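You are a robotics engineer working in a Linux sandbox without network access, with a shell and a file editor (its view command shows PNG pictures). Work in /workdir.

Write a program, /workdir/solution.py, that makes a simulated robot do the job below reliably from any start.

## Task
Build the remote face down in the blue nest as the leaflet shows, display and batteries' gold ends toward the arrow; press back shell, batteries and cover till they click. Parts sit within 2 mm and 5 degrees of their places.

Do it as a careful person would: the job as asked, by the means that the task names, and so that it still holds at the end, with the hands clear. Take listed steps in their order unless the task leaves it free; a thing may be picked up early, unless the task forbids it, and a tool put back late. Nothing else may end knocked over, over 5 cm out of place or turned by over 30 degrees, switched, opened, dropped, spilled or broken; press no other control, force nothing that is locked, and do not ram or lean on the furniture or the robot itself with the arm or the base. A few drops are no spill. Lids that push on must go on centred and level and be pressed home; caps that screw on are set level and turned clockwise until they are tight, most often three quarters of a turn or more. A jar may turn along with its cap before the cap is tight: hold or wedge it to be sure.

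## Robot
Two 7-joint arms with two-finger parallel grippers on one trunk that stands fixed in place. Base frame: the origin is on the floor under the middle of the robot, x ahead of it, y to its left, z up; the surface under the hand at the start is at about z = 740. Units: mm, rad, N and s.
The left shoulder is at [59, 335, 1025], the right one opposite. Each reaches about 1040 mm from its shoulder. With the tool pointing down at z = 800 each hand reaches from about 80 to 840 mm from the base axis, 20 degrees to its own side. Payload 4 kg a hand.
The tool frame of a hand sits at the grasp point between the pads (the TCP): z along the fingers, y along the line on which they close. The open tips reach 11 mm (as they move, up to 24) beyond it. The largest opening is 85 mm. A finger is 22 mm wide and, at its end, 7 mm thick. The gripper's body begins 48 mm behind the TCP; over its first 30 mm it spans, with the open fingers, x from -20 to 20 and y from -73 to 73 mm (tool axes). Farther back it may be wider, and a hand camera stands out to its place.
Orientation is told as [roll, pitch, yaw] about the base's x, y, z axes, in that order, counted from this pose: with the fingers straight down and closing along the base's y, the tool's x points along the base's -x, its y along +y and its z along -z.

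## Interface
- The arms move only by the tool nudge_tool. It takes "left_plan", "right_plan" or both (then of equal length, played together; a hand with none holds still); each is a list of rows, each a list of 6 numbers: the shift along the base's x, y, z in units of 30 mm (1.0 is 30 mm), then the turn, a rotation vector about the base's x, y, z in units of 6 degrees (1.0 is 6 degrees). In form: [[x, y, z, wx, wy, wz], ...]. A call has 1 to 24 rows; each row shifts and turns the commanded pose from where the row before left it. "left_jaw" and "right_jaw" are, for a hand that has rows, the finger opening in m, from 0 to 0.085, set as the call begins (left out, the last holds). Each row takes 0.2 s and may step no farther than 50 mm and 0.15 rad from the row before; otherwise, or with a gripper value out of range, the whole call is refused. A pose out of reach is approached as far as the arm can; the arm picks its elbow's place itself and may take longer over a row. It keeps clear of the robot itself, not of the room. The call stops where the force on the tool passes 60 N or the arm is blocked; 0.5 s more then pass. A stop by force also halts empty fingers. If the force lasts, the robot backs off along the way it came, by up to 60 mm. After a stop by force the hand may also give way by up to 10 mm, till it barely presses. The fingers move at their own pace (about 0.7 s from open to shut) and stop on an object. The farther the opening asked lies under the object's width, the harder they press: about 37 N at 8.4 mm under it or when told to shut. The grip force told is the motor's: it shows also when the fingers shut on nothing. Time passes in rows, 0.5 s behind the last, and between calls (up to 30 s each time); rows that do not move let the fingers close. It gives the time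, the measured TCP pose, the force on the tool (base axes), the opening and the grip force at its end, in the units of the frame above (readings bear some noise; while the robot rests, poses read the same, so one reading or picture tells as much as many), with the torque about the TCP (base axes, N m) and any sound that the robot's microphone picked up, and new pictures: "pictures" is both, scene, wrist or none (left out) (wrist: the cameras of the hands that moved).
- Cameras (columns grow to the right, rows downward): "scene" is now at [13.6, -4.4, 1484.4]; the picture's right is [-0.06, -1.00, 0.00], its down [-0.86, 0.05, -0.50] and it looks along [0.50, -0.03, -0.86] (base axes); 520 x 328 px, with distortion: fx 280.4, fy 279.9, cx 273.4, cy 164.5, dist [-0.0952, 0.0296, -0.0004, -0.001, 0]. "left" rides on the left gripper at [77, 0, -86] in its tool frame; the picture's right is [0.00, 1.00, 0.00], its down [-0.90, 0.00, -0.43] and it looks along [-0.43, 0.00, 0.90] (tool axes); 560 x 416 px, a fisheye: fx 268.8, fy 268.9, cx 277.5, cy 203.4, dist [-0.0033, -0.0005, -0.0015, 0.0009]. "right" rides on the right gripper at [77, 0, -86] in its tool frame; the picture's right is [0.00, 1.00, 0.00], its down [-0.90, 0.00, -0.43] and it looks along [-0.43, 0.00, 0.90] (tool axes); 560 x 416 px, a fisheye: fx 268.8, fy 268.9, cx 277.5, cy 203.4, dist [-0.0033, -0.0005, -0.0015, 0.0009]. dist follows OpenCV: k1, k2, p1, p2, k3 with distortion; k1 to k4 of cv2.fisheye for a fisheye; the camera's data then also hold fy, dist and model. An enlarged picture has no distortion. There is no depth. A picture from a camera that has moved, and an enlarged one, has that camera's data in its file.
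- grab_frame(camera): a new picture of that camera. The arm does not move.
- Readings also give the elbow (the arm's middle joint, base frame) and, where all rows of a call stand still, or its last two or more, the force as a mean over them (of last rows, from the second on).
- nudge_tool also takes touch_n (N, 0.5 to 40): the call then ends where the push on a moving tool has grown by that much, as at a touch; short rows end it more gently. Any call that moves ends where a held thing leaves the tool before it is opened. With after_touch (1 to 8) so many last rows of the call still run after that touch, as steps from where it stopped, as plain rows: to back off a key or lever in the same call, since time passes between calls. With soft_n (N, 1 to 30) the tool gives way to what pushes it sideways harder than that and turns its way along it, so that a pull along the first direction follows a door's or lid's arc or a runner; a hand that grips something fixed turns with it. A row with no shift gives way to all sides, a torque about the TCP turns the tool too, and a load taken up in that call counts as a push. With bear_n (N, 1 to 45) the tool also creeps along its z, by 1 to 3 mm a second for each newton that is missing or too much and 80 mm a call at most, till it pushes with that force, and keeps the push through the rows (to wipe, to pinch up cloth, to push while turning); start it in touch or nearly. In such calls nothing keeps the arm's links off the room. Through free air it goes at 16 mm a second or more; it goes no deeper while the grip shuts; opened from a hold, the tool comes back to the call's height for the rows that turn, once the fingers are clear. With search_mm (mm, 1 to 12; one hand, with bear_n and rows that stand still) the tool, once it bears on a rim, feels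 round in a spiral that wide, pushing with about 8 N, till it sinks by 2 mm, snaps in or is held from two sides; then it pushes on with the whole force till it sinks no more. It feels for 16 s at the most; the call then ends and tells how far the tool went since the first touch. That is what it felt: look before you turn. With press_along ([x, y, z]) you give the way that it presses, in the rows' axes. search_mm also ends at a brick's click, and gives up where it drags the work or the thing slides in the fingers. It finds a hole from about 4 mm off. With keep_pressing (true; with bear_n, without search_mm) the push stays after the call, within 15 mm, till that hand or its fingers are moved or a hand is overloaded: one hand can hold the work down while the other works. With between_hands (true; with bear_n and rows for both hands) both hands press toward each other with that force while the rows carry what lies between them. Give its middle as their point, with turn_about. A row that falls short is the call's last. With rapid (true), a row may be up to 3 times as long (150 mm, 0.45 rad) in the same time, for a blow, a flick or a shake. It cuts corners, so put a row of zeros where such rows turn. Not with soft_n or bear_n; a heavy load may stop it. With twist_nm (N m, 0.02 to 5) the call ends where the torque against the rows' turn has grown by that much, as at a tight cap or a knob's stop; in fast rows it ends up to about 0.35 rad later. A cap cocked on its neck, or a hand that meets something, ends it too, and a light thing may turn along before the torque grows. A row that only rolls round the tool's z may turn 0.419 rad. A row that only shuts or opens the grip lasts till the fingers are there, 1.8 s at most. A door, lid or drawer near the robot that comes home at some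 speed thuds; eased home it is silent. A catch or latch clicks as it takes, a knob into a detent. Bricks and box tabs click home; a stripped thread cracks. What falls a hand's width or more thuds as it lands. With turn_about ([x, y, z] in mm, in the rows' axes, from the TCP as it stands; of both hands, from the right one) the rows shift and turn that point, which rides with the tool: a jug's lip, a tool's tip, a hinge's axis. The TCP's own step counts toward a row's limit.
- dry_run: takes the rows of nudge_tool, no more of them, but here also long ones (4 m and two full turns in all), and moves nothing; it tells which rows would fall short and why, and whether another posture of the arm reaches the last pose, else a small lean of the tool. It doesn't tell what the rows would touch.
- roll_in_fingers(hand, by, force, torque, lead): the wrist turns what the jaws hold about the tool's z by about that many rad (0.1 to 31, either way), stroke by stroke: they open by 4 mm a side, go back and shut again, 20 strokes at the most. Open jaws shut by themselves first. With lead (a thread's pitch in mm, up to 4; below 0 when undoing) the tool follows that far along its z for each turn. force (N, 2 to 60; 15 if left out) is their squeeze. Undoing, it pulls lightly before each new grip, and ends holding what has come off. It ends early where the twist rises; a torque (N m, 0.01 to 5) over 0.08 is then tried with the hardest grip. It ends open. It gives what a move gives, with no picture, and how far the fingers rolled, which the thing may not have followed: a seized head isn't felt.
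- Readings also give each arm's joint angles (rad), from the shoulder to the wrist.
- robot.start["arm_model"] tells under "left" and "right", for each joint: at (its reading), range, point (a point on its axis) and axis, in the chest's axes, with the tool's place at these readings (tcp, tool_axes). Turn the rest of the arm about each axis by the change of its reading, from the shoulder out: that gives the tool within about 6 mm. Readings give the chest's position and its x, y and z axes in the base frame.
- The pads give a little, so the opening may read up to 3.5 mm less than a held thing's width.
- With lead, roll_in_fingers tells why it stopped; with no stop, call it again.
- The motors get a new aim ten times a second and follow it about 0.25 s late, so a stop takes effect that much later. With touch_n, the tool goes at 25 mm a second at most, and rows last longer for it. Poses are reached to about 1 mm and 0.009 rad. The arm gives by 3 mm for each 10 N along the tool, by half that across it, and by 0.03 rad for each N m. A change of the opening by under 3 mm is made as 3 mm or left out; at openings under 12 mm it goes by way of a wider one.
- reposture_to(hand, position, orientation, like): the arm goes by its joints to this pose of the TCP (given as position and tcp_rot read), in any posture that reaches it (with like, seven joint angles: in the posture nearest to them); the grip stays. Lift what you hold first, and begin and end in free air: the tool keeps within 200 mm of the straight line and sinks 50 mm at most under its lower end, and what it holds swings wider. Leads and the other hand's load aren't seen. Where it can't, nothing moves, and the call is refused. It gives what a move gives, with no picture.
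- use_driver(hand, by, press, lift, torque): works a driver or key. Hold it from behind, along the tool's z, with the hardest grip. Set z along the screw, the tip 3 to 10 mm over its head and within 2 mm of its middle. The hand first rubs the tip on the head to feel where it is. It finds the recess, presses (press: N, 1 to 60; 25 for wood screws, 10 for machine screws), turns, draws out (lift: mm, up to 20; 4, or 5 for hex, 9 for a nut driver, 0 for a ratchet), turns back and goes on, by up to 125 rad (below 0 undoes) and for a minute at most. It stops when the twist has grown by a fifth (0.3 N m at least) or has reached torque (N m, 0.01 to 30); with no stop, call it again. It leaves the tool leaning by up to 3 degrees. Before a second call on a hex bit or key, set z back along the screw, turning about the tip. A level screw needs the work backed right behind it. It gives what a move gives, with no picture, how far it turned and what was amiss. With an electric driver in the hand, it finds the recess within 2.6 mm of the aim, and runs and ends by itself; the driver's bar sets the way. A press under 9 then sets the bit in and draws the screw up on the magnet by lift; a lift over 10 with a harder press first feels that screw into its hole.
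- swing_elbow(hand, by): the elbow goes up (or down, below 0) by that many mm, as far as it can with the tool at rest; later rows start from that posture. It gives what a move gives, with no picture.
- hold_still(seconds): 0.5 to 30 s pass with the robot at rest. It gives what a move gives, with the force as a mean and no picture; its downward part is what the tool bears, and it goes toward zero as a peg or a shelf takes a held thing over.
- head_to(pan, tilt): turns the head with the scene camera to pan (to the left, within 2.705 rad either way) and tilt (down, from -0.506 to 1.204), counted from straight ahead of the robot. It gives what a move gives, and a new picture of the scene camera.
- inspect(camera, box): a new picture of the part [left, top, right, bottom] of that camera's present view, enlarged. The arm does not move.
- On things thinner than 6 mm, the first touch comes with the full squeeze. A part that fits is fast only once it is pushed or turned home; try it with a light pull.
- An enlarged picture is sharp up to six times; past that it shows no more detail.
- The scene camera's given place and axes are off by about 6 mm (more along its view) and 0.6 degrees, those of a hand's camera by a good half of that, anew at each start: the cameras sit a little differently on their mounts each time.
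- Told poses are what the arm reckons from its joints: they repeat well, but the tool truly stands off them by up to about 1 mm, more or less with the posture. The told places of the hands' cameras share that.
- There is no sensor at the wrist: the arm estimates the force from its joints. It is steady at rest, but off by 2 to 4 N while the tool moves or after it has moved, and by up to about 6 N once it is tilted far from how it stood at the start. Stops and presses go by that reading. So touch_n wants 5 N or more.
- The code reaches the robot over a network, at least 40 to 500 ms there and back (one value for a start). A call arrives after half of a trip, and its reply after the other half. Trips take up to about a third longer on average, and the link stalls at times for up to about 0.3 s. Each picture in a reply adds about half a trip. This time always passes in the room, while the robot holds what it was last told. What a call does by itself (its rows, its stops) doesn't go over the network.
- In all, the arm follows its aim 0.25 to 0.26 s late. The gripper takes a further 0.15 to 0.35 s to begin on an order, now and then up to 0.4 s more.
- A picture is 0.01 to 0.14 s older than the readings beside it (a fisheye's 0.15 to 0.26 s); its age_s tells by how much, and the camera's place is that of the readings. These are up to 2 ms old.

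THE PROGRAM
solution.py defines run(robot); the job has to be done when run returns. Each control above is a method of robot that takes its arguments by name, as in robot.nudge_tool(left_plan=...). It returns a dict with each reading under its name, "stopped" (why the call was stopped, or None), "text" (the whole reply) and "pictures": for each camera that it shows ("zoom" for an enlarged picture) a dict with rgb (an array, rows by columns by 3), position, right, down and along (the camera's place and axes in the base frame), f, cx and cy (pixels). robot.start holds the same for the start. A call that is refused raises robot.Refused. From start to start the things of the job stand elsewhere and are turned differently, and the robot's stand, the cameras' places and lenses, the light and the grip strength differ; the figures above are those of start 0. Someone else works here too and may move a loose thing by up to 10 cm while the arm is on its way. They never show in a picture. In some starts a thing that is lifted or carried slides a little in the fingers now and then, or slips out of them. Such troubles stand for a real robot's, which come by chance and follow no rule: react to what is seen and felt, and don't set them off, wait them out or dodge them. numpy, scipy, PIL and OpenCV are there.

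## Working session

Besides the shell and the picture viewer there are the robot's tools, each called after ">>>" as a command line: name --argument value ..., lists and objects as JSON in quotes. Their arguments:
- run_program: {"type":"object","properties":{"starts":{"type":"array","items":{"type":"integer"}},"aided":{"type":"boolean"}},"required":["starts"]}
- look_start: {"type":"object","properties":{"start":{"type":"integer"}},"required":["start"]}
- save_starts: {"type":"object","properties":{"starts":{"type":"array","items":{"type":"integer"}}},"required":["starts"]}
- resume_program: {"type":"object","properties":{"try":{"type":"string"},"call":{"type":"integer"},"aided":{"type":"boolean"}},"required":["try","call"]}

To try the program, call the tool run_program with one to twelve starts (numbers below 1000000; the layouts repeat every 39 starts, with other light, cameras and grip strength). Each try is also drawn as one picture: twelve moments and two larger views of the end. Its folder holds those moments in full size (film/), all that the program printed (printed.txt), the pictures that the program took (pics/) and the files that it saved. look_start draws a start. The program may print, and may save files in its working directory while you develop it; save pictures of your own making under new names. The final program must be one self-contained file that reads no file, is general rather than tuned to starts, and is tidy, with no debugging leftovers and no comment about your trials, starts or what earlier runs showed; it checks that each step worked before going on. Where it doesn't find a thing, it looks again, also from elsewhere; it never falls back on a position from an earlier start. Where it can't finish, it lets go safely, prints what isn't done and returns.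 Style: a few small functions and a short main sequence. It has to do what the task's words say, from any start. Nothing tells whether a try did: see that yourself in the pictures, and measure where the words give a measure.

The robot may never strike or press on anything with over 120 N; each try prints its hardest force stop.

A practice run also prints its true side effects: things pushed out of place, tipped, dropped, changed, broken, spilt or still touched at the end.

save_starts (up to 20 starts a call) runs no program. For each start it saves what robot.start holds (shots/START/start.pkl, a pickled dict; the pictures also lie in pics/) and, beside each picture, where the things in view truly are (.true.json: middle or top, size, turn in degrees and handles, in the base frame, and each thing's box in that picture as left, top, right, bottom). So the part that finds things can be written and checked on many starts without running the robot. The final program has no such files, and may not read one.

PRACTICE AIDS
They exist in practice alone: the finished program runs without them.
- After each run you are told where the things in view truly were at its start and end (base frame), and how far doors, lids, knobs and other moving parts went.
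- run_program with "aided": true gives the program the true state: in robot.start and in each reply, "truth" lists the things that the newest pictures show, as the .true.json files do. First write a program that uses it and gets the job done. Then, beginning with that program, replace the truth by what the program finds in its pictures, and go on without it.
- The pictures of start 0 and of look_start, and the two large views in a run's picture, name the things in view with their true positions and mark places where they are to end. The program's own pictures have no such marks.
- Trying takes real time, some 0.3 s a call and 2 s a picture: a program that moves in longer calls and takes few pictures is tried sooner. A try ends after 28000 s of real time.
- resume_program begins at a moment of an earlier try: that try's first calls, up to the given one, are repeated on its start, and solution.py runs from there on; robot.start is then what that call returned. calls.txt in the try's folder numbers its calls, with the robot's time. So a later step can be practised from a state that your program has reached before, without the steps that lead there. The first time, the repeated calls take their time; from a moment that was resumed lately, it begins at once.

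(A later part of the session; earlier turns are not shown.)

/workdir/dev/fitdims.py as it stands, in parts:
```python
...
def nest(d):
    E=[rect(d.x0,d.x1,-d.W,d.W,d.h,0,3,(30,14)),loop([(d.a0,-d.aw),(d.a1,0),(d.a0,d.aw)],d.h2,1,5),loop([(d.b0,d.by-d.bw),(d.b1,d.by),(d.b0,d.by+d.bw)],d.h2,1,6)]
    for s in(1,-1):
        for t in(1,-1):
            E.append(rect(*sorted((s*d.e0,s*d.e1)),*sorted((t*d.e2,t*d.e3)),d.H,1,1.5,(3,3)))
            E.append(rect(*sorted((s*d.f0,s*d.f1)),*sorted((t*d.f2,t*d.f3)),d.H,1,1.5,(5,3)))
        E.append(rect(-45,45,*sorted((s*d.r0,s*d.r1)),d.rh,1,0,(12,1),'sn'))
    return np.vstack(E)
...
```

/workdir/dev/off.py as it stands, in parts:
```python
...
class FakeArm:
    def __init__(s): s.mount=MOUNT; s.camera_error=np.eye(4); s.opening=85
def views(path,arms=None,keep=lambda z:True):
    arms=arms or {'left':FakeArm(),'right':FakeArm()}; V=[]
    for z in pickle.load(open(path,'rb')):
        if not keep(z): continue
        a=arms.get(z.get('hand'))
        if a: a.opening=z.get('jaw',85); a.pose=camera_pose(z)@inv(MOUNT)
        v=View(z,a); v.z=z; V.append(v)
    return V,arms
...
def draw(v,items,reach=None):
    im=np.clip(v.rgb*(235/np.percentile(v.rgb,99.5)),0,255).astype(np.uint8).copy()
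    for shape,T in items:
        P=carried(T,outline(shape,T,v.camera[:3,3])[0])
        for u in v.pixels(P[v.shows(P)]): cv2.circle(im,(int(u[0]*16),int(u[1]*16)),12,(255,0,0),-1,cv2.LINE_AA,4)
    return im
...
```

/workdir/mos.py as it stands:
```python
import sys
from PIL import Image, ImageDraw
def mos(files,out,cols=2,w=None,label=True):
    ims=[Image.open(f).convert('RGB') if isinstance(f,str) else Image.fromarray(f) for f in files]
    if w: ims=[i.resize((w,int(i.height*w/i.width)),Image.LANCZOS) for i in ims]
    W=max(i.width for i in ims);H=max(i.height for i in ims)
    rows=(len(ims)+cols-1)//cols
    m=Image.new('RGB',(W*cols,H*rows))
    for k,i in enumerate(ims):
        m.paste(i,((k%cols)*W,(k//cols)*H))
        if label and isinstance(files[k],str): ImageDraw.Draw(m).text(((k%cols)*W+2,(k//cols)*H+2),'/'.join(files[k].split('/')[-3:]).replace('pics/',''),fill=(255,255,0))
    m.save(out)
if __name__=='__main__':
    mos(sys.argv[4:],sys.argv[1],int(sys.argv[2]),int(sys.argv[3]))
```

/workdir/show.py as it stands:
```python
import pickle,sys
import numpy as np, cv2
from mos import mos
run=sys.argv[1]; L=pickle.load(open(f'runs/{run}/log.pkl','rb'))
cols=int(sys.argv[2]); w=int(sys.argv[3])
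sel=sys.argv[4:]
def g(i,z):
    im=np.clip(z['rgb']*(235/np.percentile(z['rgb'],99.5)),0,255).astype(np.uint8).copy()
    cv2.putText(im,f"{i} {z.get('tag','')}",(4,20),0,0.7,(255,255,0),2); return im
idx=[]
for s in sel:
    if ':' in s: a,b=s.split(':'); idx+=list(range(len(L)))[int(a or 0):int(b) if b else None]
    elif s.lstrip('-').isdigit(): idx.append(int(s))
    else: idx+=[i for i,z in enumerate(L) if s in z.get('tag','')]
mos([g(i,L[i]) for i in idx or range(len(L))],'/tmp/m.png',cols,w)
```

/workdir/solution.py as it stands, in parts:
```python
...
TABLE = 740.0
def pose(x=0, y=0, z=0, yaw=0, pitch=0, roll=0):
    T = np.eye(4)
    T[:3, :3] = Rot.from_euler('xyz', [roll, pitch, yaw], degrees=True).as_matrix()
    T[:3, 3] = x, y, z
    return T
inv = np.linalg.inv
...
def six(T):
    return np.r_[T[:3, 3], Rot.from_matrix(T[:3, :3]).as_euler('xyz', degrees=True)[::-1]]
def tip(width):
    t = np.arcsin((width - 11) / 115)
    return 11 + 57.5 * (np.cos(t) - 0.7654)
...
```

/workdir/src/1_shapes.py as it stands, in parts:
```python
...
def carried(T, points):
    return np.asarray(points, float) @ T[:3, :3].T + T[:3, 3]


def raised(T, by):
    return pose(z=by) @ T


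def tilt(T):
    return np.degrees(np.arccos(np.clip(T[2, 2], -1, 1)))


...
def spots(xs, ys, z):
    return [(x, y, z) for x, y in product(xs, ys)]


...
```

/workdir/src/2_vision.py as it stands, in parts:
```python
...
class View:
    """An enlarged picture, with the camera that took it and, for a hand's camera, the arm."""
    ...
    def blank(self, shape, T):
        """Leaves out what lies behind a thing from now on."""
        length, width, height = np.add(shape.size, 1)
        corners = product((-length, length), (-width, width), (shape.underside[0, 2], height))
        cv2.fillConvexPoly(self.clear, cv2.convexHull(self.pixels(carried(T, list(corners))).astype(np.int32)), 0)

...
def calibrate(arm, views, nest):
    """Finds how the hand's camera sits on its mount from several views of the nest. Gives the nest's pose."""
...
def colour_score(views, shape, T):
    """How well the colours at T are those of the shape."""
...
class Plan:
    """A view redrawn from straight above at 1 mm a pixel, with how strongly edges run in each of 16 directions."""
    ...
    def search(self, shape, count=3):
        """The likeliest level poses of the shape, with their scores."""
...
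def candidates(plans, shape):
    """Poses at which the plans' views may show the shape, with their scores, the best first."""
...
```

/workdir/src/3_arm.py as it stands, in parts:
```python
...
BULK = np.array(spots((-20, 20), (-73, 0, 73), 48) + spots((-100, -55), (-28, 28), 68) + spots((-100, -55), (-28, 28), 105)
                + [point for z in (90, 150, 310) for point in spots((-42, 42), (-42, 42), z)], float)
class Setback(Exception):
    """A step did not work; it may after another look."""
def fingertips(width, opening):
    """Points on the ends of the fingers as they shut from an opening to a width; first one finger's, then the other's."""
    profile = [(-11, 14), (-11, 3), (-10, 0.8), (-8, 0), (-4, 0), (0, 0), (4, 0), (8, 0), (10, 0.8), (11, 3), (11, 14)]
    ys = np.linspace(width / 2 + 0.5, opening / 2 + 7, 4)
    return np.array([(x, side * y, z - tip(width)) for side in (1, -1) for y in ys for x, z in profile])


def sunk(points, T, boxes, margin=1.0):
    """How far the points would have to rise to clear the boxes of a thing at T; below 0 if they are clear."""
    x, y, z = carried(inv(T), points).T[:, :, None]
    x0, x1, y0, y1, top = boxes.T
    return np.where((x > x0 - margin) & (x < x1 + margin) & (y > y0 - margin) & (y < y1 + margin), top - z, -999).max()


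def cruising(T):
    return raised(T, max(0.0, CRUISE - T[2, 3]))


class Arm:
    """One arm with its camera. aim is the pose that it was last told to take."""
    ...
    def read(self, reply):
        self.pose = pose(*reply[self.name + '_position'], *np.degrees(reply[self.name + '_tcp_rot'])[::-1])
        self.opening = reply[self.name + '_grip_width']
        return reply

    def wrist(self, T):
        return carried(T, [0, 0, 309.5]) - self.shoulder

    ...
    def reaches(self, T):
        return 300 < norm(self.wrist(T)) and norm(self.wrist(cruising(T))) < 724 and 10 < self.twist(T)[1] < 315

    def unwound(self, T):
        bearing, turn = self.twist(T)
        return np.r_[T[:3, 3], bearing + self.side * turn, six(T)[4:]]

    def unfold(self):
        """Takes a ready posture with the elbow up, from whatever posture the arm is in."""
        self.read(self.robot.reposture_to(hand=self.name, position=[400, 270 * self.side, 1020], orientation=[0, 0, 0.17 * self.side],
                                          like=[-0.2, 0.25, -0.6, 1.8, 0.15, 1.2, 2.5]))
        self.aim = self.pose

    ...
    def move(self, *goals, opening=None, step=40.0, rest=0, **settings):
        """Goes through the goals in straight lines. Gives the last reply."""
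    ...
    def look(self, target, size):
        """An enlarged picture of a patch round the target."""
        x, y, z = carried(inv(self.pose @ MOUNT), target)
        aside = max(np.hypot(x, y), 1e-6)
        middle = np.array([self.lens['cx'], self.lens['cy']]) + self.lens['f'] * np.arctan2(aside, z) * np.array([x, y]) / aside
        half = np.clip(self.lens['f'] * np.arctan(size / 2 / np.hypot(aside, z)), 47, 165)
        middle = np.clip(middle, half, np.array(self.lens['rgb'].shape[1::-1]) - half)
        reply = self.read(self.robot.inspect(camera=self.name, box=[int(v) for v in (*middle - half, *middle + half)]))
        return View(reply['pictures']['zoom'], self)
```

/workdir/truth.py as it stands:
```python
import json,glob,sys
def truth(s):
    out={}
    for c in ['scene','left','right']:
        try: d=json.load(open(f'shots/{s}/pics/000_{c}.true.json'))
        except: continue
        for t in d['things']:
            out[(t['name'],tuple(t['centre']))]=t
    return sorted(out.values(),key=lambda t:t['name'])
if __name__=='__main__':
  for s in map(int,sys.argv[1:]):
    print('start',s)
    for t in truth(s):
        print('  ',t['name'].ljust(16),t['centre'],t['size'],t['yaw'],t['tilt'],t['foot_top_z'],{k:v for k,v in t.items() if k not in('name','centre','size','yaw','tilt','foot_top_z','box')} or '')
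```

```bash
cd /workdir && cat > src/4_bench.py <<'E'


# ---------------------------------------------------------------- the bench


@dataclass(eq=False)
class Part:
    """seat: its place in the front shell's frame. proud: how much higher it rests until it is pressed home.
    drop: how far above its seat the fingers may have to stop. pose: where it was last seen."""
    name: str
    shape: Shape
    seat: np.ndarray
    proud: float = 0.0
    drop: float = 0.0
    pose: np.ndarray = None
    done: bool = False
    clicked: bool = False
    failed: list = field(default_factory=list)


class Bench:
    """What is known of the room, and the ways of the arms through it."""

    def __init__(self, robot):
        self.robot, self.arms = robot, [Arm(robot, 'left'), Arm(robot, 'right')]
        self.nest = self.shell = None
        self.parts = [
            Part('front shell', FRONT, pose()),
            Part('display', DISPLAY, pose(45.5), drop=4.5),
            Part('keypad', KEYPAD, pose(-13.1, 0, -1.5), drop=5.6),
            Part('infrared window', WINDOW, pose(72.3, 0, 2)),
            Part('circuit board', BOARD, pose(-1, 0, 5)),
            Part('back shell', BACK, pose(0, 0, 4.6), proud=2),
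            Part('first battery', BATTERY, pose(-46, 12, 14), proud=5),
            Part('second battery', BATTERY, pose(-46, -12, 14), proud=5),
            Part('battery cover', COVER, pose(-45, 0, 15.2), proud=2)]

    def others(self, part):
        return [other for other in self.parts if other is not part and other.pose is not None]

    def seats(self, part):
        return [self.shell @ part.seat @ pose(yaw=yaw) for yaw in ((0, 180) if part.shape.twin else (0,))]

    def clash(self, points, part):
        """How far the points would have to rise to clear all but that part."""
        return max([sunk(points, self.nest, FIXTURES)] + [sunk(points, other.pose, other.shape.boxes) for other in self.others(part)
                                                          if norm(other.pose[:2, 3] - points[0, :2]) < 200])

    def intrusion(self, T):
        """How far a hand reaches into the space where the leaflet may stand."""
        x, y, z = carried(inv(self.nest) @ T, np.r_[BULK, spots((-11, 11), (-45, 45), -15)]).T
        return np.where((abs(y) < 370) & (z < 275), x - 112 - 0.45 * z, 0).max(initial=0)

    def parking(self, arm):
        return pose(370, 280 * arm.side + self.nest[1, 3] / 2, 1020, 20 * arm.side)

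    def strain(self, arm, T):
        """How awkward a pose is for an arm; infinite if it cannot take it."""
        bulk = carried(T, BULK)
        other = self.parking(self.arms[arm is self.arms[0]])[:2, 3] - [30, 0]
        if not arm.reaches(T) or norm(bulk[:, :2] - other, axis=1).min() < 150 or sunk(bulk, self.nest, FIXTURES, 5) > -8:
            return np.inf
        return (tilt(T) / 30) ** 2 + self.intrusion(T) / 4 + max(0, norm(arm.wrist(T)) - 690) / 50 - arm.side * T[1, 3] / 1000

    def roomy(self, arm, T):
        """The nearest pose from which the hand can turn all the way round."""
        x, y, z = cruising(T)[:3, 3]
        out = np.array([min(x, self.nest[0, 3] - 40), np.clip(y, self.nest[1, 3] - 330, self.nest[1, 3] + 330)]) - arm.shoulder[:2]
        swing = 310 * np.sin(np.radians(tilt(T)))
        out *= np.clip(norm(out), min(320 + swing, 510), max(700 - swing, 510)) / norm(out)
        return pose(*(arm.shoulder[:2] + out), z, *six(T)[3:])

    def travel(self, arm, T, opening=None, alone=True):
        """Goes up, across and down to a pose, with the other arm out of the way."""
        if alone:
            self.park(self.arms[arm is self.arms[0]])
        turning = abs(arm.unwound(T)[3] - arm.unwound(arm.aim)[3]) > 25
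        detour = [self.roomy(arm, arm.aim), self.roomy(arm, T)] if turning else []
        arm.move(cruising(arm.aim), *detour, cruising(T), T, opening=opening, rest=2)

    def park(self, arm):
        if norm(arm.aim[:3, 3] - self.parking(arm)[:3, 3]) > 10:
            self.travel(arm, self.parking(arm), alone=False)


# ---------------------------------------------------------------- finding things


def on_table(bench):
    return lambda points: (abs(points[..., :2] - bench.nest[:2, 3]) < [390, 600]).all(-1)


def spot_nest(bench):
    """A first idea of where the nest is, from the head."""
    for pan in (0.0, 0.3, -0.3):
        bench.robot.head_to(pan=pan, tilt=0.87)
        view = View(bench.robot.inspect(camera='scene', box=[150, 44, 390, 284])['pictures']['zoom'])
        for score, T in Plan(view, lambda points: points[..., 0] < 820).search(NEST, 1):
            if score > 0.4:
                bench.nest = pose(*T[:3, 3])
                return
    raise Setback('the nest was not found')


def overlook(bench, arm, point, turn=15):
    """A wide view from high above a point of the table."""
    out = point - arm.shoulder[:2]
    out *= np.clip(norm(out), 300, 580) / norm(out)
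    camera = pose(*(out + arm.shoulder[:2]), TABLE + 350, np.degrees(np.arctan2(out[1], out[0])) + turn * arm.side)
    bench.travel(arm, camera @ pose(77, 0, -86), 85)
    return arm.look(carried(camera, [110, 0, -350]), 460)


def survey(bench, shift=0):
    return [overlook(bench, arm, bench.nest[:2, 3] + [x + shift, (y + shift) * arm.side])
            for arm in bench.arms for x, y in ((-190, 330), (-10, 330), (-10, 110), (-190, 110))]


def viewpoint(bench, arm, target, turn, aside, distance=175):
    """A pose from which the hand's camera looks down at a point, leaning toward the shoulder as far as is needed."""
    out = target - arm.shoulder
    frame = pose(*target, np.degrees(np.arctan2(out[1], out[0])))
    hand = pose(yaw=turn * arm.side) @ pose(77 - 0.22 * distance, aside, distance - 86)
    return min((frame @ pose(pitch=-lean) @ hand for lean in range(0, 41, 4)), key=lambda T: bench.strain(arm, T))


def close_views(bench, target, size):
    """Two views of a point from side by side, by the arm that has it easiest."""
    ways = [(arm, [viewpoint(bench, arm, target, turn, aside) for aside in (-42, 42)]) for arm in bench.arms for turn in (30, 180)]
    arm, poses = min(ways, key=lambda way: sum(bench.strain(way[0], T) for T in way[1])
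                     + norm(way[0].unwound(way[1][0]) - way[0].unwound(way[0].aim)) / 400)
    views = []
    for T in poses:
        bench.travel(arm, T, 85)
        views.append(arm.look(target, size))
    return views


def measure_nest(bench, plans):
    """Sets both hands' cameras right on the nest, and takes the nest's pose from them."""
    found = candidates(plans, NEST)
    if not found:
        raise Setback('the nest was not found')
    x, y, _, yaw, _, _ = six(found[0][1])
    bench.nest, seen = pose(x, y, TABLE + 12, yaw), []
    for arm in bench.arms:
        views = []
        for turn, aside, distance in ((30, 0, 260), (30, -30, 175), (120, 0, 175), (210, 30, 175), (295, 0, 175)):
            T = viewpoint(bench, arm, bench.nest[:3, 3], turn, aside, distance)
            if bench.strain(arm, T) < np.inf:
                bench.travel(arm, T, 85)
                views.append(arm.look(bench.nest[:3, 3], 230))
        seen.append(calibrate(arm, views, bench.nest))
    bench.nest = bench.shell = seen[0] @ pose(*six(inv(seen[0]) @ seen[1]) / 2)


def leads(bench, part, plans):
    """Where the plans' views may show the part, the likeliest first: score, shape and pose."""
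    found = []
    for shape in (WINDOW, FALLEN_WINDOW) if part.shape in (WINDOW, FALLEN_WINDOW) else (part.shape,):
        for score, T in candidates(plans, shape):
            within = [other for other in bench.others(part) if sunk(T[None, :3, 3], other.pose, other.shape.boxes) > -999]
            taken = any(other.shape is shape for other in within)
            doubtful = bool(within) and shape is not DISPLAY or T[0, 3] > bench.nest[0, 3] + 170
            if not taken and all(norm(T[:3, 3] - lead[2][:3, 3]) > 8 or lead[1] is not shape for lead in found):
                found.append((score / (1 + doubtful), shape, T))
    return sorted((lead for lead in found if lead[0] > 0.12), key=lambda lead: -lead[0])


def drift(bench, views):
    """What to apply to poses from these views so that the nest in them comes to lie on the known one."""
    return bench.nest @ inv(fit(views, NEST, bench.nest, (2, 1.2, 0.7, 0.5), (0.7, 0.7, 0.5, 0.2, 0.1, 0.1))[0])


def examine(bench, part, guess):
    """Looks closely where the part should be. Tells whether it was there."""
    at_nest = norm(guess[:2, 3] - bench.nest[:2, 3]) < 85
    views = close_views(bench, (bench.nest if at_nest else guess)[:3, 3], 230 if at_nest else 2 * max(part.shape.size) + 70)

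    def check(shape, T):
        T, agreement = fit(views, shape, T, (4, 3, 2, 1.2, 0.7, 0.5), (5, 5, 5, 8, shape.sway, shape.sway))
        return agreement * (0.6 + 0.4 * colour_score(views, shape, T)), shape, T
    best = check(part.shape, guess)
    if best[0] < 0.7 or part.shape in (WINDOW, FALLEN_WINDOW):
        plans = [Plan(view, on_table(bench)) for view in views]
        best = max([best] + [check(shape, T) for _, shape, T in leads(bench, part, plans)[:4]], key=lambda lead: lead[0])
    if best[0] < 0.42:
        return False
    _, part.shape, part.pose = best
    if at_nest:
        part.pose = drift(bench, views) @ part.pose
        follow_shell(bench, views)
    return True


def follow_shell(bench, views):
    """Updates where the front shell sits within the play of the nest."""
    front, back = (next(part for part in bench.parts if part.shape is shape) for shape in (FRONT, BACK))
    if front.done:
        shape, seat = (BACK, back.seat) if back.done else (RIM, front.seat)
        shift = drift(bench, views)
        T, agreement = fit(views, shape, inv(shift) @ bench.shell @ seat, (1.5, 1, 0.7, 0.5), (1, 1, 0.2, 0.6, 0.05, 0.05))
        if agreement > 0.4:
            x, y, _, yaw, _, _ = six(shift @ T)
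            bench.shell = pose(x, y, bench.nest[2, 3], yaw)


def locate(bench, part):
    """Finds the part: where it was last seen, else round there, else anywhere on the table."""
    last, part.pose = part.pose, None
    if last is not None and examine(bench, part, last):
        return
    for shift in (0, 60) if last is None else (None, 0, 60):
        if shift is None:
            arm = min(bench.arms, key=lambda arm: norm(arm.shoulder - last[:3, 3]))
            views = [overlook(bench, arm, last[:2, 3] + [-70, y]) for y in (-50, 50)]
        else:
            views = survey(bench, shift)
        for _, part.shape, T in leads(bench, part, [Plan(view, on_table(bench)) for view in views])[:3]:
            if examine(bench, part, T):
                return
    raise Setback(f'the {part.name} was not found')


def take_stock(bench):
    """Finds the nest and all parts."""
    for arm in bench.arms:
        arm.unfold()
    spot_nest(bench)
    views = survey(bench)
    measure_nest(bench, [Plan(view, on_table(bench)) for view in views])
    plans, unsure = [Plan(view, on_table(bench)) for view in views], []
    for part in sorted(bench.parts, key=lambda part: -part.shape.size[0]):
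        score, part.shape, part.pose = (leads(bench, part, plans) or [(0, part.shape, None)])[0]
        if score < 0.3:
            unsure.append(part)
    for part in unsure:
        locate(bench, part)
E
cat > src/5_task.py <<'E'


# ---------------------------------------------------------------- handling parts


@dataclass(eq=False)
class Grasp:
    """hand: the hand's pose in the part's frame."""
    arm: Arm
    hand: np.ndarray
    width: float
    cost: float = 0.0


def grip_pose(shape, grip, lean, roll=0.0):
    """The hand's pose in the part's frame, with both fingertips down at the best level."""
    x, y, yaw, width = grip
    hand = pose(x, y, 0, yaw) @ pose(roll=roll) @ pose(pitch=lean) @ pose(-np.clip(lean / 2, -6, 6), 0, tip(width))
    ends = carried(hand, fingertips(width, width))[:, 2].reshape(2, 4, -1)[:, 0]
    return raised(hand, shape.hold[0] - ends.min(1).max())


def grasps(bench, part, leans=(0, 12, -12, 22, -22, 32, -32)):
    """The ways to take the part where it lies, the best first."""
    found = []
    for grip in part.shape.grips:
        slope = six(part.pose @ pose(yaw=grip[2]))[5]
        for lean, roll in product(leans, (0, -slope / 2, -slope) if abs(slope) > 3 else (0,)):
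            hand = part.pose @ grip_pose(part.shape, grip, lean, roll)
            rise = max(0, bench.clash(carried(hand, fingertips(grip[3], grip[3] + 6)), part))
            hand = inv(part.pose) @ raised(hand, rise)
            cost = (8 * (rise / np.ptp(part.shape.hold)) ** 2 + norm(grip[:2]) / 40 + 2 * (lean / 30) ** 2 + 3 * (roll / 8) ** 2
                    + sum(6 * np.exp(-norm(six(inv(hand) @ tried)) / 20) for tried in part.failed))
            found += [Grasp(arm, hand, grip[3], cost + bench.strain(arm, part.pose @ hand)) for arm in bench.arms]
    return sorted((grasp for grasp in found if grasp.cost < np.inf), key=lambda grasp: grasp.cost)


def setting_cost(bench, part, grasp, goal, drop=0.0):
    """How awkward it is to set the part down at the goal with that grasp."""
    hand = goal @ grasp.hand
    fall = max(0, bench.clash(carried(hand, fingertips(grasp.width, grasp.width + 5)), part))
    return bench.strain(grasp.arm, hand) + fall / 2 + 6 * max(0, fall - drop)


def pick(bench, part, grasp):
    """Takes the part up, after a last look from right above it."""
    arm = grasp.arm
    bench.travel(arm, raised(part.pose @ grasp.hand, 40), grasp.width + 22)
    view = arm.look(part.pose[:3, 3], 2 * max(part.shape.size) + 40)
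    seen, agreement = fit([view], part.shape, part.pose, (2, 1.2, 0.7, 0.5), (1, 1, 0.1, 1, 0.1, 0.1))
    if agreement < 0.35:
        raise Setback(f'the {part.name} has moved')
    hand = seen @ grasp.hand
    arm.move(raised(hand, 28), opening=grasp.width + 6, rest=3)
    arm.move(raised(hand, 14), raised(hand, -0.7), step=4, touch_n=7)
    arm.move(opening=grasp.width - (4 if grasp.width > 15 else 8), rest=5)
    if abs(arm.opening - grasp.width + 0.3) > 2:
        part.failed.append(grasp.hand)
        let_go(arm, grasp.width + 6)
        raise Setback(f'the grip on the {part.name} missed')
    bench.held = part, grasp
    held = inv(arm.pose) @ seen
    grasp.hand = inv(pose(y=-carried(held, [*grasp.hand[:2, 3], 0])[1]) @ held)
    arm.move(raised(arm.aim, 12), step=4)


def let_go(arm, opening):
    arm.move(opening=opening, rest=4)
    arm.move(raised(arm.aim, 15), step=5)


def lower(bench, goal):
    """Lowers the held part onto the goal till it touches, and lets go."""
    part, grasp = bench.held
    grasp.arm.move(raised(goal @ grasp.hand, -3), step=2, touch_n=6)
    part.pose, bench.held = goal, None
    let_go(grasp.arm, grasp.width + 5)


def measure_grip(bench):
    """Sees how the held part sits in the fingers. Gives the view, with the part blanked."""
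    part, grasp = bench.held
    guess = grasp.arm.pose @ inv(grasp.hand)
    view = grasp.arm.look(guess[:3, 3], 200)
    seen, agreement = fit([view], part.shape, guess, (2, 1.2, 0.7, 0.5), (1.5, 0.7, 0.5, 1.5, 1.5, 0.5))
    slid, better = fit([view], part.shape, guess, (8, 5, 3, 2, 1.2, 0.7, 0.5), (6, 2, 4, 8, 8, 2))
    if better > agreement + 0.08:
        seen, agreement = slid, better
    if agreement < 0.3:
        part.failed.append(grasp.hand)
        raise Setback(f'the {part.name} is not in the fingers as it should be')
    grasp.hand = inv(seen) @ view.hand
    view.blank(part.shape, seen)
    return view


def insert(bench, seat):
    """Brings the held part over its seat, lines it up by sight and sets it in."""
    part, grasp = bench.held
    goal = raised(seat, part.proud)
    bench.travel(grasp.arm, raised(goal @ grasp.hand, 26))
    for height in (11, 8):
        goal = raised(inv(drift(bench, [measure_grip(bench)])) @ seat, part.proud)
        if setting_cost(bench, part, grasp, goal, part.drop + 2) > 25:
            raise Setback(f'the {part.name} cannot be set in as it is held')
        grasp.arm.move(raised(goal @ grasp.hand, height), step=8, rest=2)
    lower(bench, goal)


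def free_spots(bench, part, yaws):
    """Level poses on the bare table before the trays, clear of all other parts."""
    length, width, _ = np.add(part.shape.size, 22)
    outline = np.array(spots(np.linspace(-length, length, 15), np.linspace(-width, width, 9), 0.5))
    poses = [pose(x, y, TABLE, yaw) for x in np.arange(420, bench.nest[0, 3] - 120, 35) for y in range(-280, 281, 35) for yaw in yaws]
    return [raised(T, -part.shape.underside[0, 2]) for T in poses if bench.clash(carried(T, outline), part) < 0]


def best_way(bench, part, options, goals, drop=0.0, worth=lambda goal: 0):
    """The cost, grasp and goal that go best together."""
    ways = [(grasp.cost + setting_cost(bench, part, grasp, goal, drop) + worth(goal), grasp, goal) for grasp in options for goal in goals]
    return min(ways, key=lambda way: way[0], default=(np.inf, None, None))


def set_aside(bench, part, yaws=(0, 90, -90, 180)):
    """Moves the part, or the one in the fingers, to a free spot that both arms reach."""
    def worth(goal):
        return norm(goal[:2, 3] - [450, 0]) / 150 + abs(six(goal)[3]) / 90
    options = [bench.held[1]] if bench.held else grasps(bench, part)[:8]
    cost, grasp, goal = best_way(bench, part, options, sorted(free_spots(bench, part, yaws), key=worth)[:60], 6, worth)
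    if cost == np.inf:
        raise Setback(f'there is no way to move the {part.name} aside')
    if not bench.held:
        pick(bench, part, grasp)
    bench.travel(grasp.arm, raised(goal @ grasp.hand, 22))
    lower(bench, goal)


def fetch(bench, part):
    """Takes the part to its seat; or, if no grasp suits both places, to a spot from where one will."""
    options = grasps(bench, part)
    seats = bench.seats(part)
    cost, grasp, goal = best_way(bench, part, options, [raised(seat, part.proud) for seat in seats], part.drop)
    if not options or cost > options[0].cost + 12:
        return set_aside(bench, part)
    pick(bench, part, grasp)
    insert(bench, raised(goal, -part.proud))


def reach_to_press(bench, point):
    """Brings the shut fingertips of the handier arm over a point. Gives that arm and its pose at the point."""
    ways = [(arm, pose(*point) @ grip_pose(RIM, (0, 0, yaw, 0), lean)) for arm in bench.arms
            for yaw in six(bench.shell)[3] + np.array([0, 180]) for lean in (0, 12, -12, 22, -22, 32, -32)]
    arm, hand = min(ways, key=lambda way: bench.strain(*way) + norm(way[0].unwound(way[1]) - way[0].unwound(way[0].aim)) / 800)
    bench.travel(arm, raised(hand, 25), 0)
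    arm.move(raised(hand, 5), step=10, rest=2)
    return arm, hand


def press(bench, part):
    arm, hand = reach_to_press(bench, carried(part.pose, [0, 0, part.shape.size[2]]))
    reply = arm.move(raised(hand, -part.proud - 14), step=1.5, touch_n=34)
    part.clicked |= 'snap' in reply['text'] or 'click' in reply['text']
    arm.move(raised(hand, 15), step=6)
    part.pose = raised(part.pose, -part.proud) if part.clicked else part.pose


# ---------------------------------------------------------------- the job


def offset(bench, part):
    """How the part lies relative to its seat: x, y, z, yaw, pitch and roll."""
    return min((six(inv(seat) @ part.pose) for seat in bench.seats(part)), key=lambda off: abs(off[3]))


def overlap(a, b):
    """Whether one part lies over or through another, and by how much its underside is then the higher one."""
    points = carried(inv(b.pose) @ a.pose, a.shape.underside)
    within = (abs(points[:, :2]) < np.subtract(b.shape.size[:2], 1.5)).all(1)
    return points[within, 2].mean() - b.shape.underside[0, 2] if within.any() else None


def in_the_way(bench, part):
    """A loose part that lies on the nest or on this part, if there is one."""
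    for other in bench.others(part):
        if other.done:
            continue
        if (abs(carried(inv(bench.nest) @ other.pose, other.shape.underside)[:, :2]) < [84, 38]).all(1).any():
            return other
    return None


def seated(bench, part):
    x, y, z, yaw, pitch, roll = offset(bench, part)
    return np.hypot(x, y) < 1.8 and abs(z) < 1.3 and abs(yaw) < 3.5 and np.hypot(pitch, roll) < 4.2


def resting(bench, part):
    x, y, z, yaw, pitch, roll = offset(bench, part)
    return np.hypot(x, y) < 2.2 and z < part.proud + 2.5 and abs(yaw) < 4 and np.hypot(pitch, roll) < 8


def advance(bench, part):
    """Looks at the part and takes the next action that brings it nearer to its seat."""
    blocker = in_the_way(bench, part)
    if blocker:
        locate(bench, blocker)
        return set_aside(bench, blocker)
    locate(bench, part)
    if seated(bench, part) and (part.clicked or not part.proud):
        part.done = True
        if part.shape is FRONT:
            x, y, _, yaw, _, _ = six(part.pose)
            bench.shell = pose(x, y, bench.nest[2, 3], yaw)
    elif part.proud and resting(bench, part):
        press(bench, part)
    else:
        fetch(bench, part)


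def recover(bench):
    """After a setback, puts down what is still held and frees the hands."""
    if bench.held:
        part, grasp = bench.held
        grasp.arm.move(rest=3)
        if grasp.arm.opening > grasp.width - 2.5:
            return set_aside(bench, part)
        x, y, _, yaw, _, _ = six(grasp.arm.pose @ inv(grasp.hand))
        part.pose, bench.held = pose(x, y, TABLE + 6, yaw), None


def install(bench, part):
    for _ in range(12):
        try:
            recover(bench)
            advance(bench, part)
        except Setback as setback:
            print('Trying again:', setback)
        if part.done:
            return True
    return False


def run(robot):
    bench = Bench(robot)
    take_stock(bench)
    all(install(bench, part) for part in bench.parts)
    recover(bench)
    for arm in bench.arms:
        bench.park(arm)
    missing = [part.name for part in bench.parts if not part.done]
    print('Not in place: ' + ', '.join(missing) if missing else 'The remote is built.')
E
sed -i 's/self.nest = self.shell = None/self.nest = self.shell = self.held = None/' src/4_bench.py
sed -i 's/self.lens, self.camera_error, self.holding = robot.start\[.pictures.\]\[name\], np.eye(4), False/self.lens, self.camera_error = robot.start["pictures"][name], np.eye(4)/; s/robot.start\["pictures"\]/robot.start['"'"'pictures'"'"']/' src/3_arm.py
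cat > src/9_debug.py <<'E'


# ================= DEBUG (not part of the final program)
import pickle, traceback, time as _time, sys as _sys
np.set_printoptions(suppress=True, linewidth=220, precision=2)
LOG, TAG, B = [], ['start'], [None]
def _rel(T):
    b = B[0]
    return six(inv(b.nest) @ T).round(1) if b and b.nest is not None and T is not None else None
_read = Arm.read
def _read2(self, reply):
    self.reply = reply
    return _read(self, reply)
Arm.read = _read2
_look = Arm.look
def _look2(self, target, size):
    v = _look(self, target, size)
    v.index = len(LOG)
    LOG.append(dict(rgb=v.rgb, f=v.focal, cx=v.centre[0], cy=v.centre[1], position=v.told[:3, 3], right=v.told[:3, 0], down=v.told[:3, 1], along=v.told[:3, 2],
                    tag=' '.join(TAG[-2:]), hand=self.name, H=v.hand, jaw=v.opening, truth=self.reply.get('truth'), fits=[], cal=self.camera_error))
    return v
Arm.look = _look2
_move = Arm.move
def _move2(self, *g, **k):
    try:
        return _move(self, *g, **k)
    finally:
        r = self.reply; h = self.name
        heard = [l for l in r['text'].split('\n') if 'heard' in l]
        if r['stopped'] or heard or 'touch_n' in k or 'bear_n' in k or (not g and 'opening' in k) or (g and norm(g[-1][:3, 3] - self.pose[:3, 3]) > 2):
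            print(f"      mv {h[0]} t{r['time']:.0f}", _rel(self.pose), 'miss', (self.pose[:3, 3] - g[-1][:3, 3]).round(1) if g else '', 'F', r[h + '_wrist_force'], 'w', r[h + '_grip_width'], r[h + '_finger_force'], (r['stopped'] or '')[:90], heard or '')
Arm.move = _move2
_fit = fit
NAMES = {id(v): k for k, v in list(globals().items()) if isinstance(v, Shape)}
def fit(views, shape, guess, *a, **k):
    T, q = _fit(views, shape, guess, *a, **k)
    who = _sys._getframe(1).f_code.co_name
    if who not in ('<genexpr>', '<listcomp>', 'candidates', 'calibrate'):
        for v in views:
            if hasattr(v, 'index'): LOG[v.index]['fits'].append((who, NAMES.get(id(shape)), T, q, guess))
        print(f"      fit {who} {NAMES.get(id(shape))} {[getattr(v, 'index', -1) for v in views]} q{q:.2f}", _rel(T), 'd', six(inv(guess) @ T).round(1))
    return T, q
def _wrap(name):
    f = globals()[name]
    def g(*a, **k):
        part = next((x for x in a if isinstance(x, Part)), None)
        if isinstance(a[0], Bench): B[0] = a[0]
        gr = next((x for x in a if isinstance(x, Grasp)), None)
        print('  ' * (len(TAG) - 1) + name, part.name if part else '', (gr.arm.name, six(gr.hand).round(1), gr.width, round(gr.cost, 1)) if gr else '')
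        TAG.append(name + (' ' + part.name.split()[0] if part else ''))
        try:
            return f(*a, **k)
        finally:
            TAG.pop()
            b = B[0]
            if name == 'locate' and part.pose is not None:
                off = offset(b, part)
                print('      =>', part.name, NAMES[id(part.shape)], _rel(part.pose), ('off %s' % off.round(1)) if norm(off[:2]) < 30 else '')
            if name == 'take_stock' and b.nest is not None:
                print('nest', six(b.nest), [six(arm.camera_error) for arm in b.arms])
                for p in b.parts: print('   ', p.name, NAMES[id(p.shape)], _rel(p.pose))
    globals()[name] = g
for _n in ('take_stock', 'measure_nest', 'survey', 'locate', 'pick', 'insert', 'set_aside', 'press', 'pull_apart', 'stand_up', 'coax', 'untangle'):
    if _n in globals(): _wrap(_n)
_run = run
def run(robot):
    try:
        _run(robot)
    except Exception:
        traceback.print_exc(file=_sys.stdout)
    finally:
        for z in LOG: z['rgb'] = cv2.imencode('.jpg', np.ascontiguousarray(z['rgb']), [1, 97])[1]
        pickle.dump(LOG, open('log.pkl', 'wb'))
        b = B[0]
        print('cpu', round(_time.process_time()), 'pictures', len(LOG), 'done', [p.name for p in b.parts if p.done] if b else None)
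        print('\n' * 60 + '.' * 3000)
E
cat > build.sh <<'E'
#!/bin/sh
# build.sh [debug]
cd /workdir && cat src/[1-5]_*.py > solution.py
[ "$1" = debug ] && cat src/9_debug.py >> solution.py
python -m py_compile solution.py && wc -l solution.py
E
chmod +x build.sh; ./build.sh debug
```

```text
1133 solution.py
```

```bash
cd /workdir && python - <<'E'
s=open('src/9_debug.py').read()
s=s.replace("""        print('\\n' * 60 + '.' * 3000)
""","""        open('dbg.txt', 'w').write(_out.getvalue())
        _print(_out.getvalue()[-160:])
""").replace("traceback.print_exc(file=_sys.stdout)","traceback.print_exc(file=_out)")
s=s.replace("LOG, TAG, B =","""import io
_out, _print = io.StringIO(), print
def print(*a): _print(*a, file=_out)
LOG, TAG, B =""")
open('src/9_debug.py','w').write(s)
s=open('show.py').read()
s=s.replace("def g(i,z):\n","""exec(open('/workdir/dev/off.py').read())
def g(i,z):
    z=dict(z); z['rgb']=rgb(z)
    if z.get('fits'):
        a=FakeArm(); a.camera_error=z['cal']; a.opening=z['jaw']; a.pose=z['H']
        last={n:(globals()[n],T) for who,n,T,q,g0 in sorted(z['fits'],key=lambda f:f[3]) if n}
        im=draw(View(z,a),list(last.values()))
        cv2.putText(im,f"{i} {z.get('tag','')}",(4,20),0,0.7,(255,255,0),2); return im
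""")
open('show.py','w').write(s)
s=open('dev/off.py').read()
s=s.replace("def views(","def rgb(z): return z['rgb'] if z['rgb'].ndim==3 else cv2.imdecode(z['rgb'],1)\ndef views(").replace("        v=View(z,a)","        z['rgb']=rgb(z)\n        if 'cal' in z and a: a.pose=z['H']; a.camera_error=z['cal']\n        v=View(z,a)")
open('dev/off.py','w').write(s)
E
./build.sh debug; wc -l src/*
```

```text
1137 solution.py
  212 src/1_shapes.py
  250 src/2_vision.py
  106 src/3_arm.py
  238 src/4_bench.py
  251 src/5_task.py
   80 src/9_debug.py
 1137 total
```

>>> run_program --starts '[30]'

```text
start 30: the program ran to its end; ended at 11 s after 7 calls; force stops 0; side effects: none; picture: runs/023_start30/film.png
truly, at the start (base frame, mm): front shell middle [480.0, 250.0, 746.0], turned 148.0 degrees; rubber keypad middle [456.0, 21.0, 743.0], turned 54.0 degrees; display middle [675.0, 275.0, 754.0], turned -90.0 degrees; circuit board middle [615.0, 432.0, 752.0], turned 12.0 degrees; infrared window middle [624.0, -225.0, 749.0], turned -109.0 degrees; back shell middle [625.0, -75.0, 753.0], turned -90.0 degrees; small battery middle [577.0, -156.0, 757.0], turned -90.0 degrees; small battery middle [577.0, -231.0, 757.0], turned -90.0 degrees; battery cover middle [503.0, -163.0, 745.0], turned 24.0 degrees
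truly, at the end (base frame, mm): front shell middle [480.0, 250.0, 746.0], turned 148.0 degrees; rubber keypad middle [456.0, 21.0, 743.0], turned 54.0 degrees; display middle [675.0, 275.0, 754.0], turned -90.0 degrees; circuit board middle [615.0, 432.0, 752.0], turned 12.0 degrees; infrared window middle [624.0, -225.0, 749.0], turned -109.0 degrees; back shell middle [625.0, -75.0, 753.0], turned -90.0 degrees; small battery middle [577.0, -156.0, 757.0], turned -90.0 degrees; small battery middle [577.0, -231.0, 757.0], turned -90.0 degrees; battery cover middle [503.0, -163.0, 745.0], turned 24.0 degrees
on'], *np.degrees(reply[self.name + '_tcp_rot'])[::-1])
                      ~~~~~^^^^^^^^^^^^^^^^^^^^^^^^^
KeyError: 'left_position'
cpu 1 pictures 0 done []
```

```bash
cd /workdir && sed -i 's/reply = self.read(self.robot.inspect(camera=self.name, box=\[int(v) for v in (\*middle - half, \*middle + half)\]))/reply = self.robot.inspect(camera=self.name, box=[int(v) for v in (*middle - half, *middle + half)])/' src/3_arm.py && ./build.sh debug
```

```text
1137 solution.py
```

>>> run_program --starts '[30]'

```text
start 30: the program ran to its end; ended at 675 s after 329 calls; force stops 0; side effects: none; picture: runs/024_start30/film.png
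truly, at the start (base frame, mm): front shell middle [480.0, 250.0, 746.0], turned 148.0 degrees; rubber keypad middle [456.0, 21.0, 743.0], turned 54.0 degrees; display middle [675.0, 275.0, 754.0], turned -90.0 degrees; circuit board middle [615.0, 432.0, 752.0], turned 12.0 degrees; infrared window middle [624.0, -225.0, 749.0], turned -109.0 degrees; back shell middle [625.0, -75.0, 753.0], turned -90.0 degrees; small battery middle [577.0, -156.0, 757.0], turned -90.0 degrees; small battery middle [577.0, -231.0, 757.0], turned -90.0 degrees; battery cover middle [503.0, -163.0, 745.0], turned 24.0 degrees
truly, at the end (base frame, mm): front shell middle [625.0, 60.0, 756.0], turned -90.0 degrees; rubber keypad middle [612.0, 60.0, 754.0], turned -90.0 degrees; display middle [670.0, 60.0, 755.0], turned -90.0 degrees; circuit board middle [615.0, 432.0, 752.0], turned 12.0 degrees; infrared window middle [456.0, 1.0, 742.0], turned -90.0 degrees; back shell middle [625.0, -75.0, 753.0], turned -90.0 degrees; small battery middle [577.0, -156.0, 757.0], turned -90.0 degrees; small battery middle [577.0, -231.0, 757.0], turned -90.0 degrees; battery cover middle [503.0, -163.0, 745.0], turned 24.0 degrees
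in place: infrared window, circuit board, back shell, first battery, second battery, battery cover
cpu 50 pictures 88 done ['front shell', 'display', 'keypad']
```

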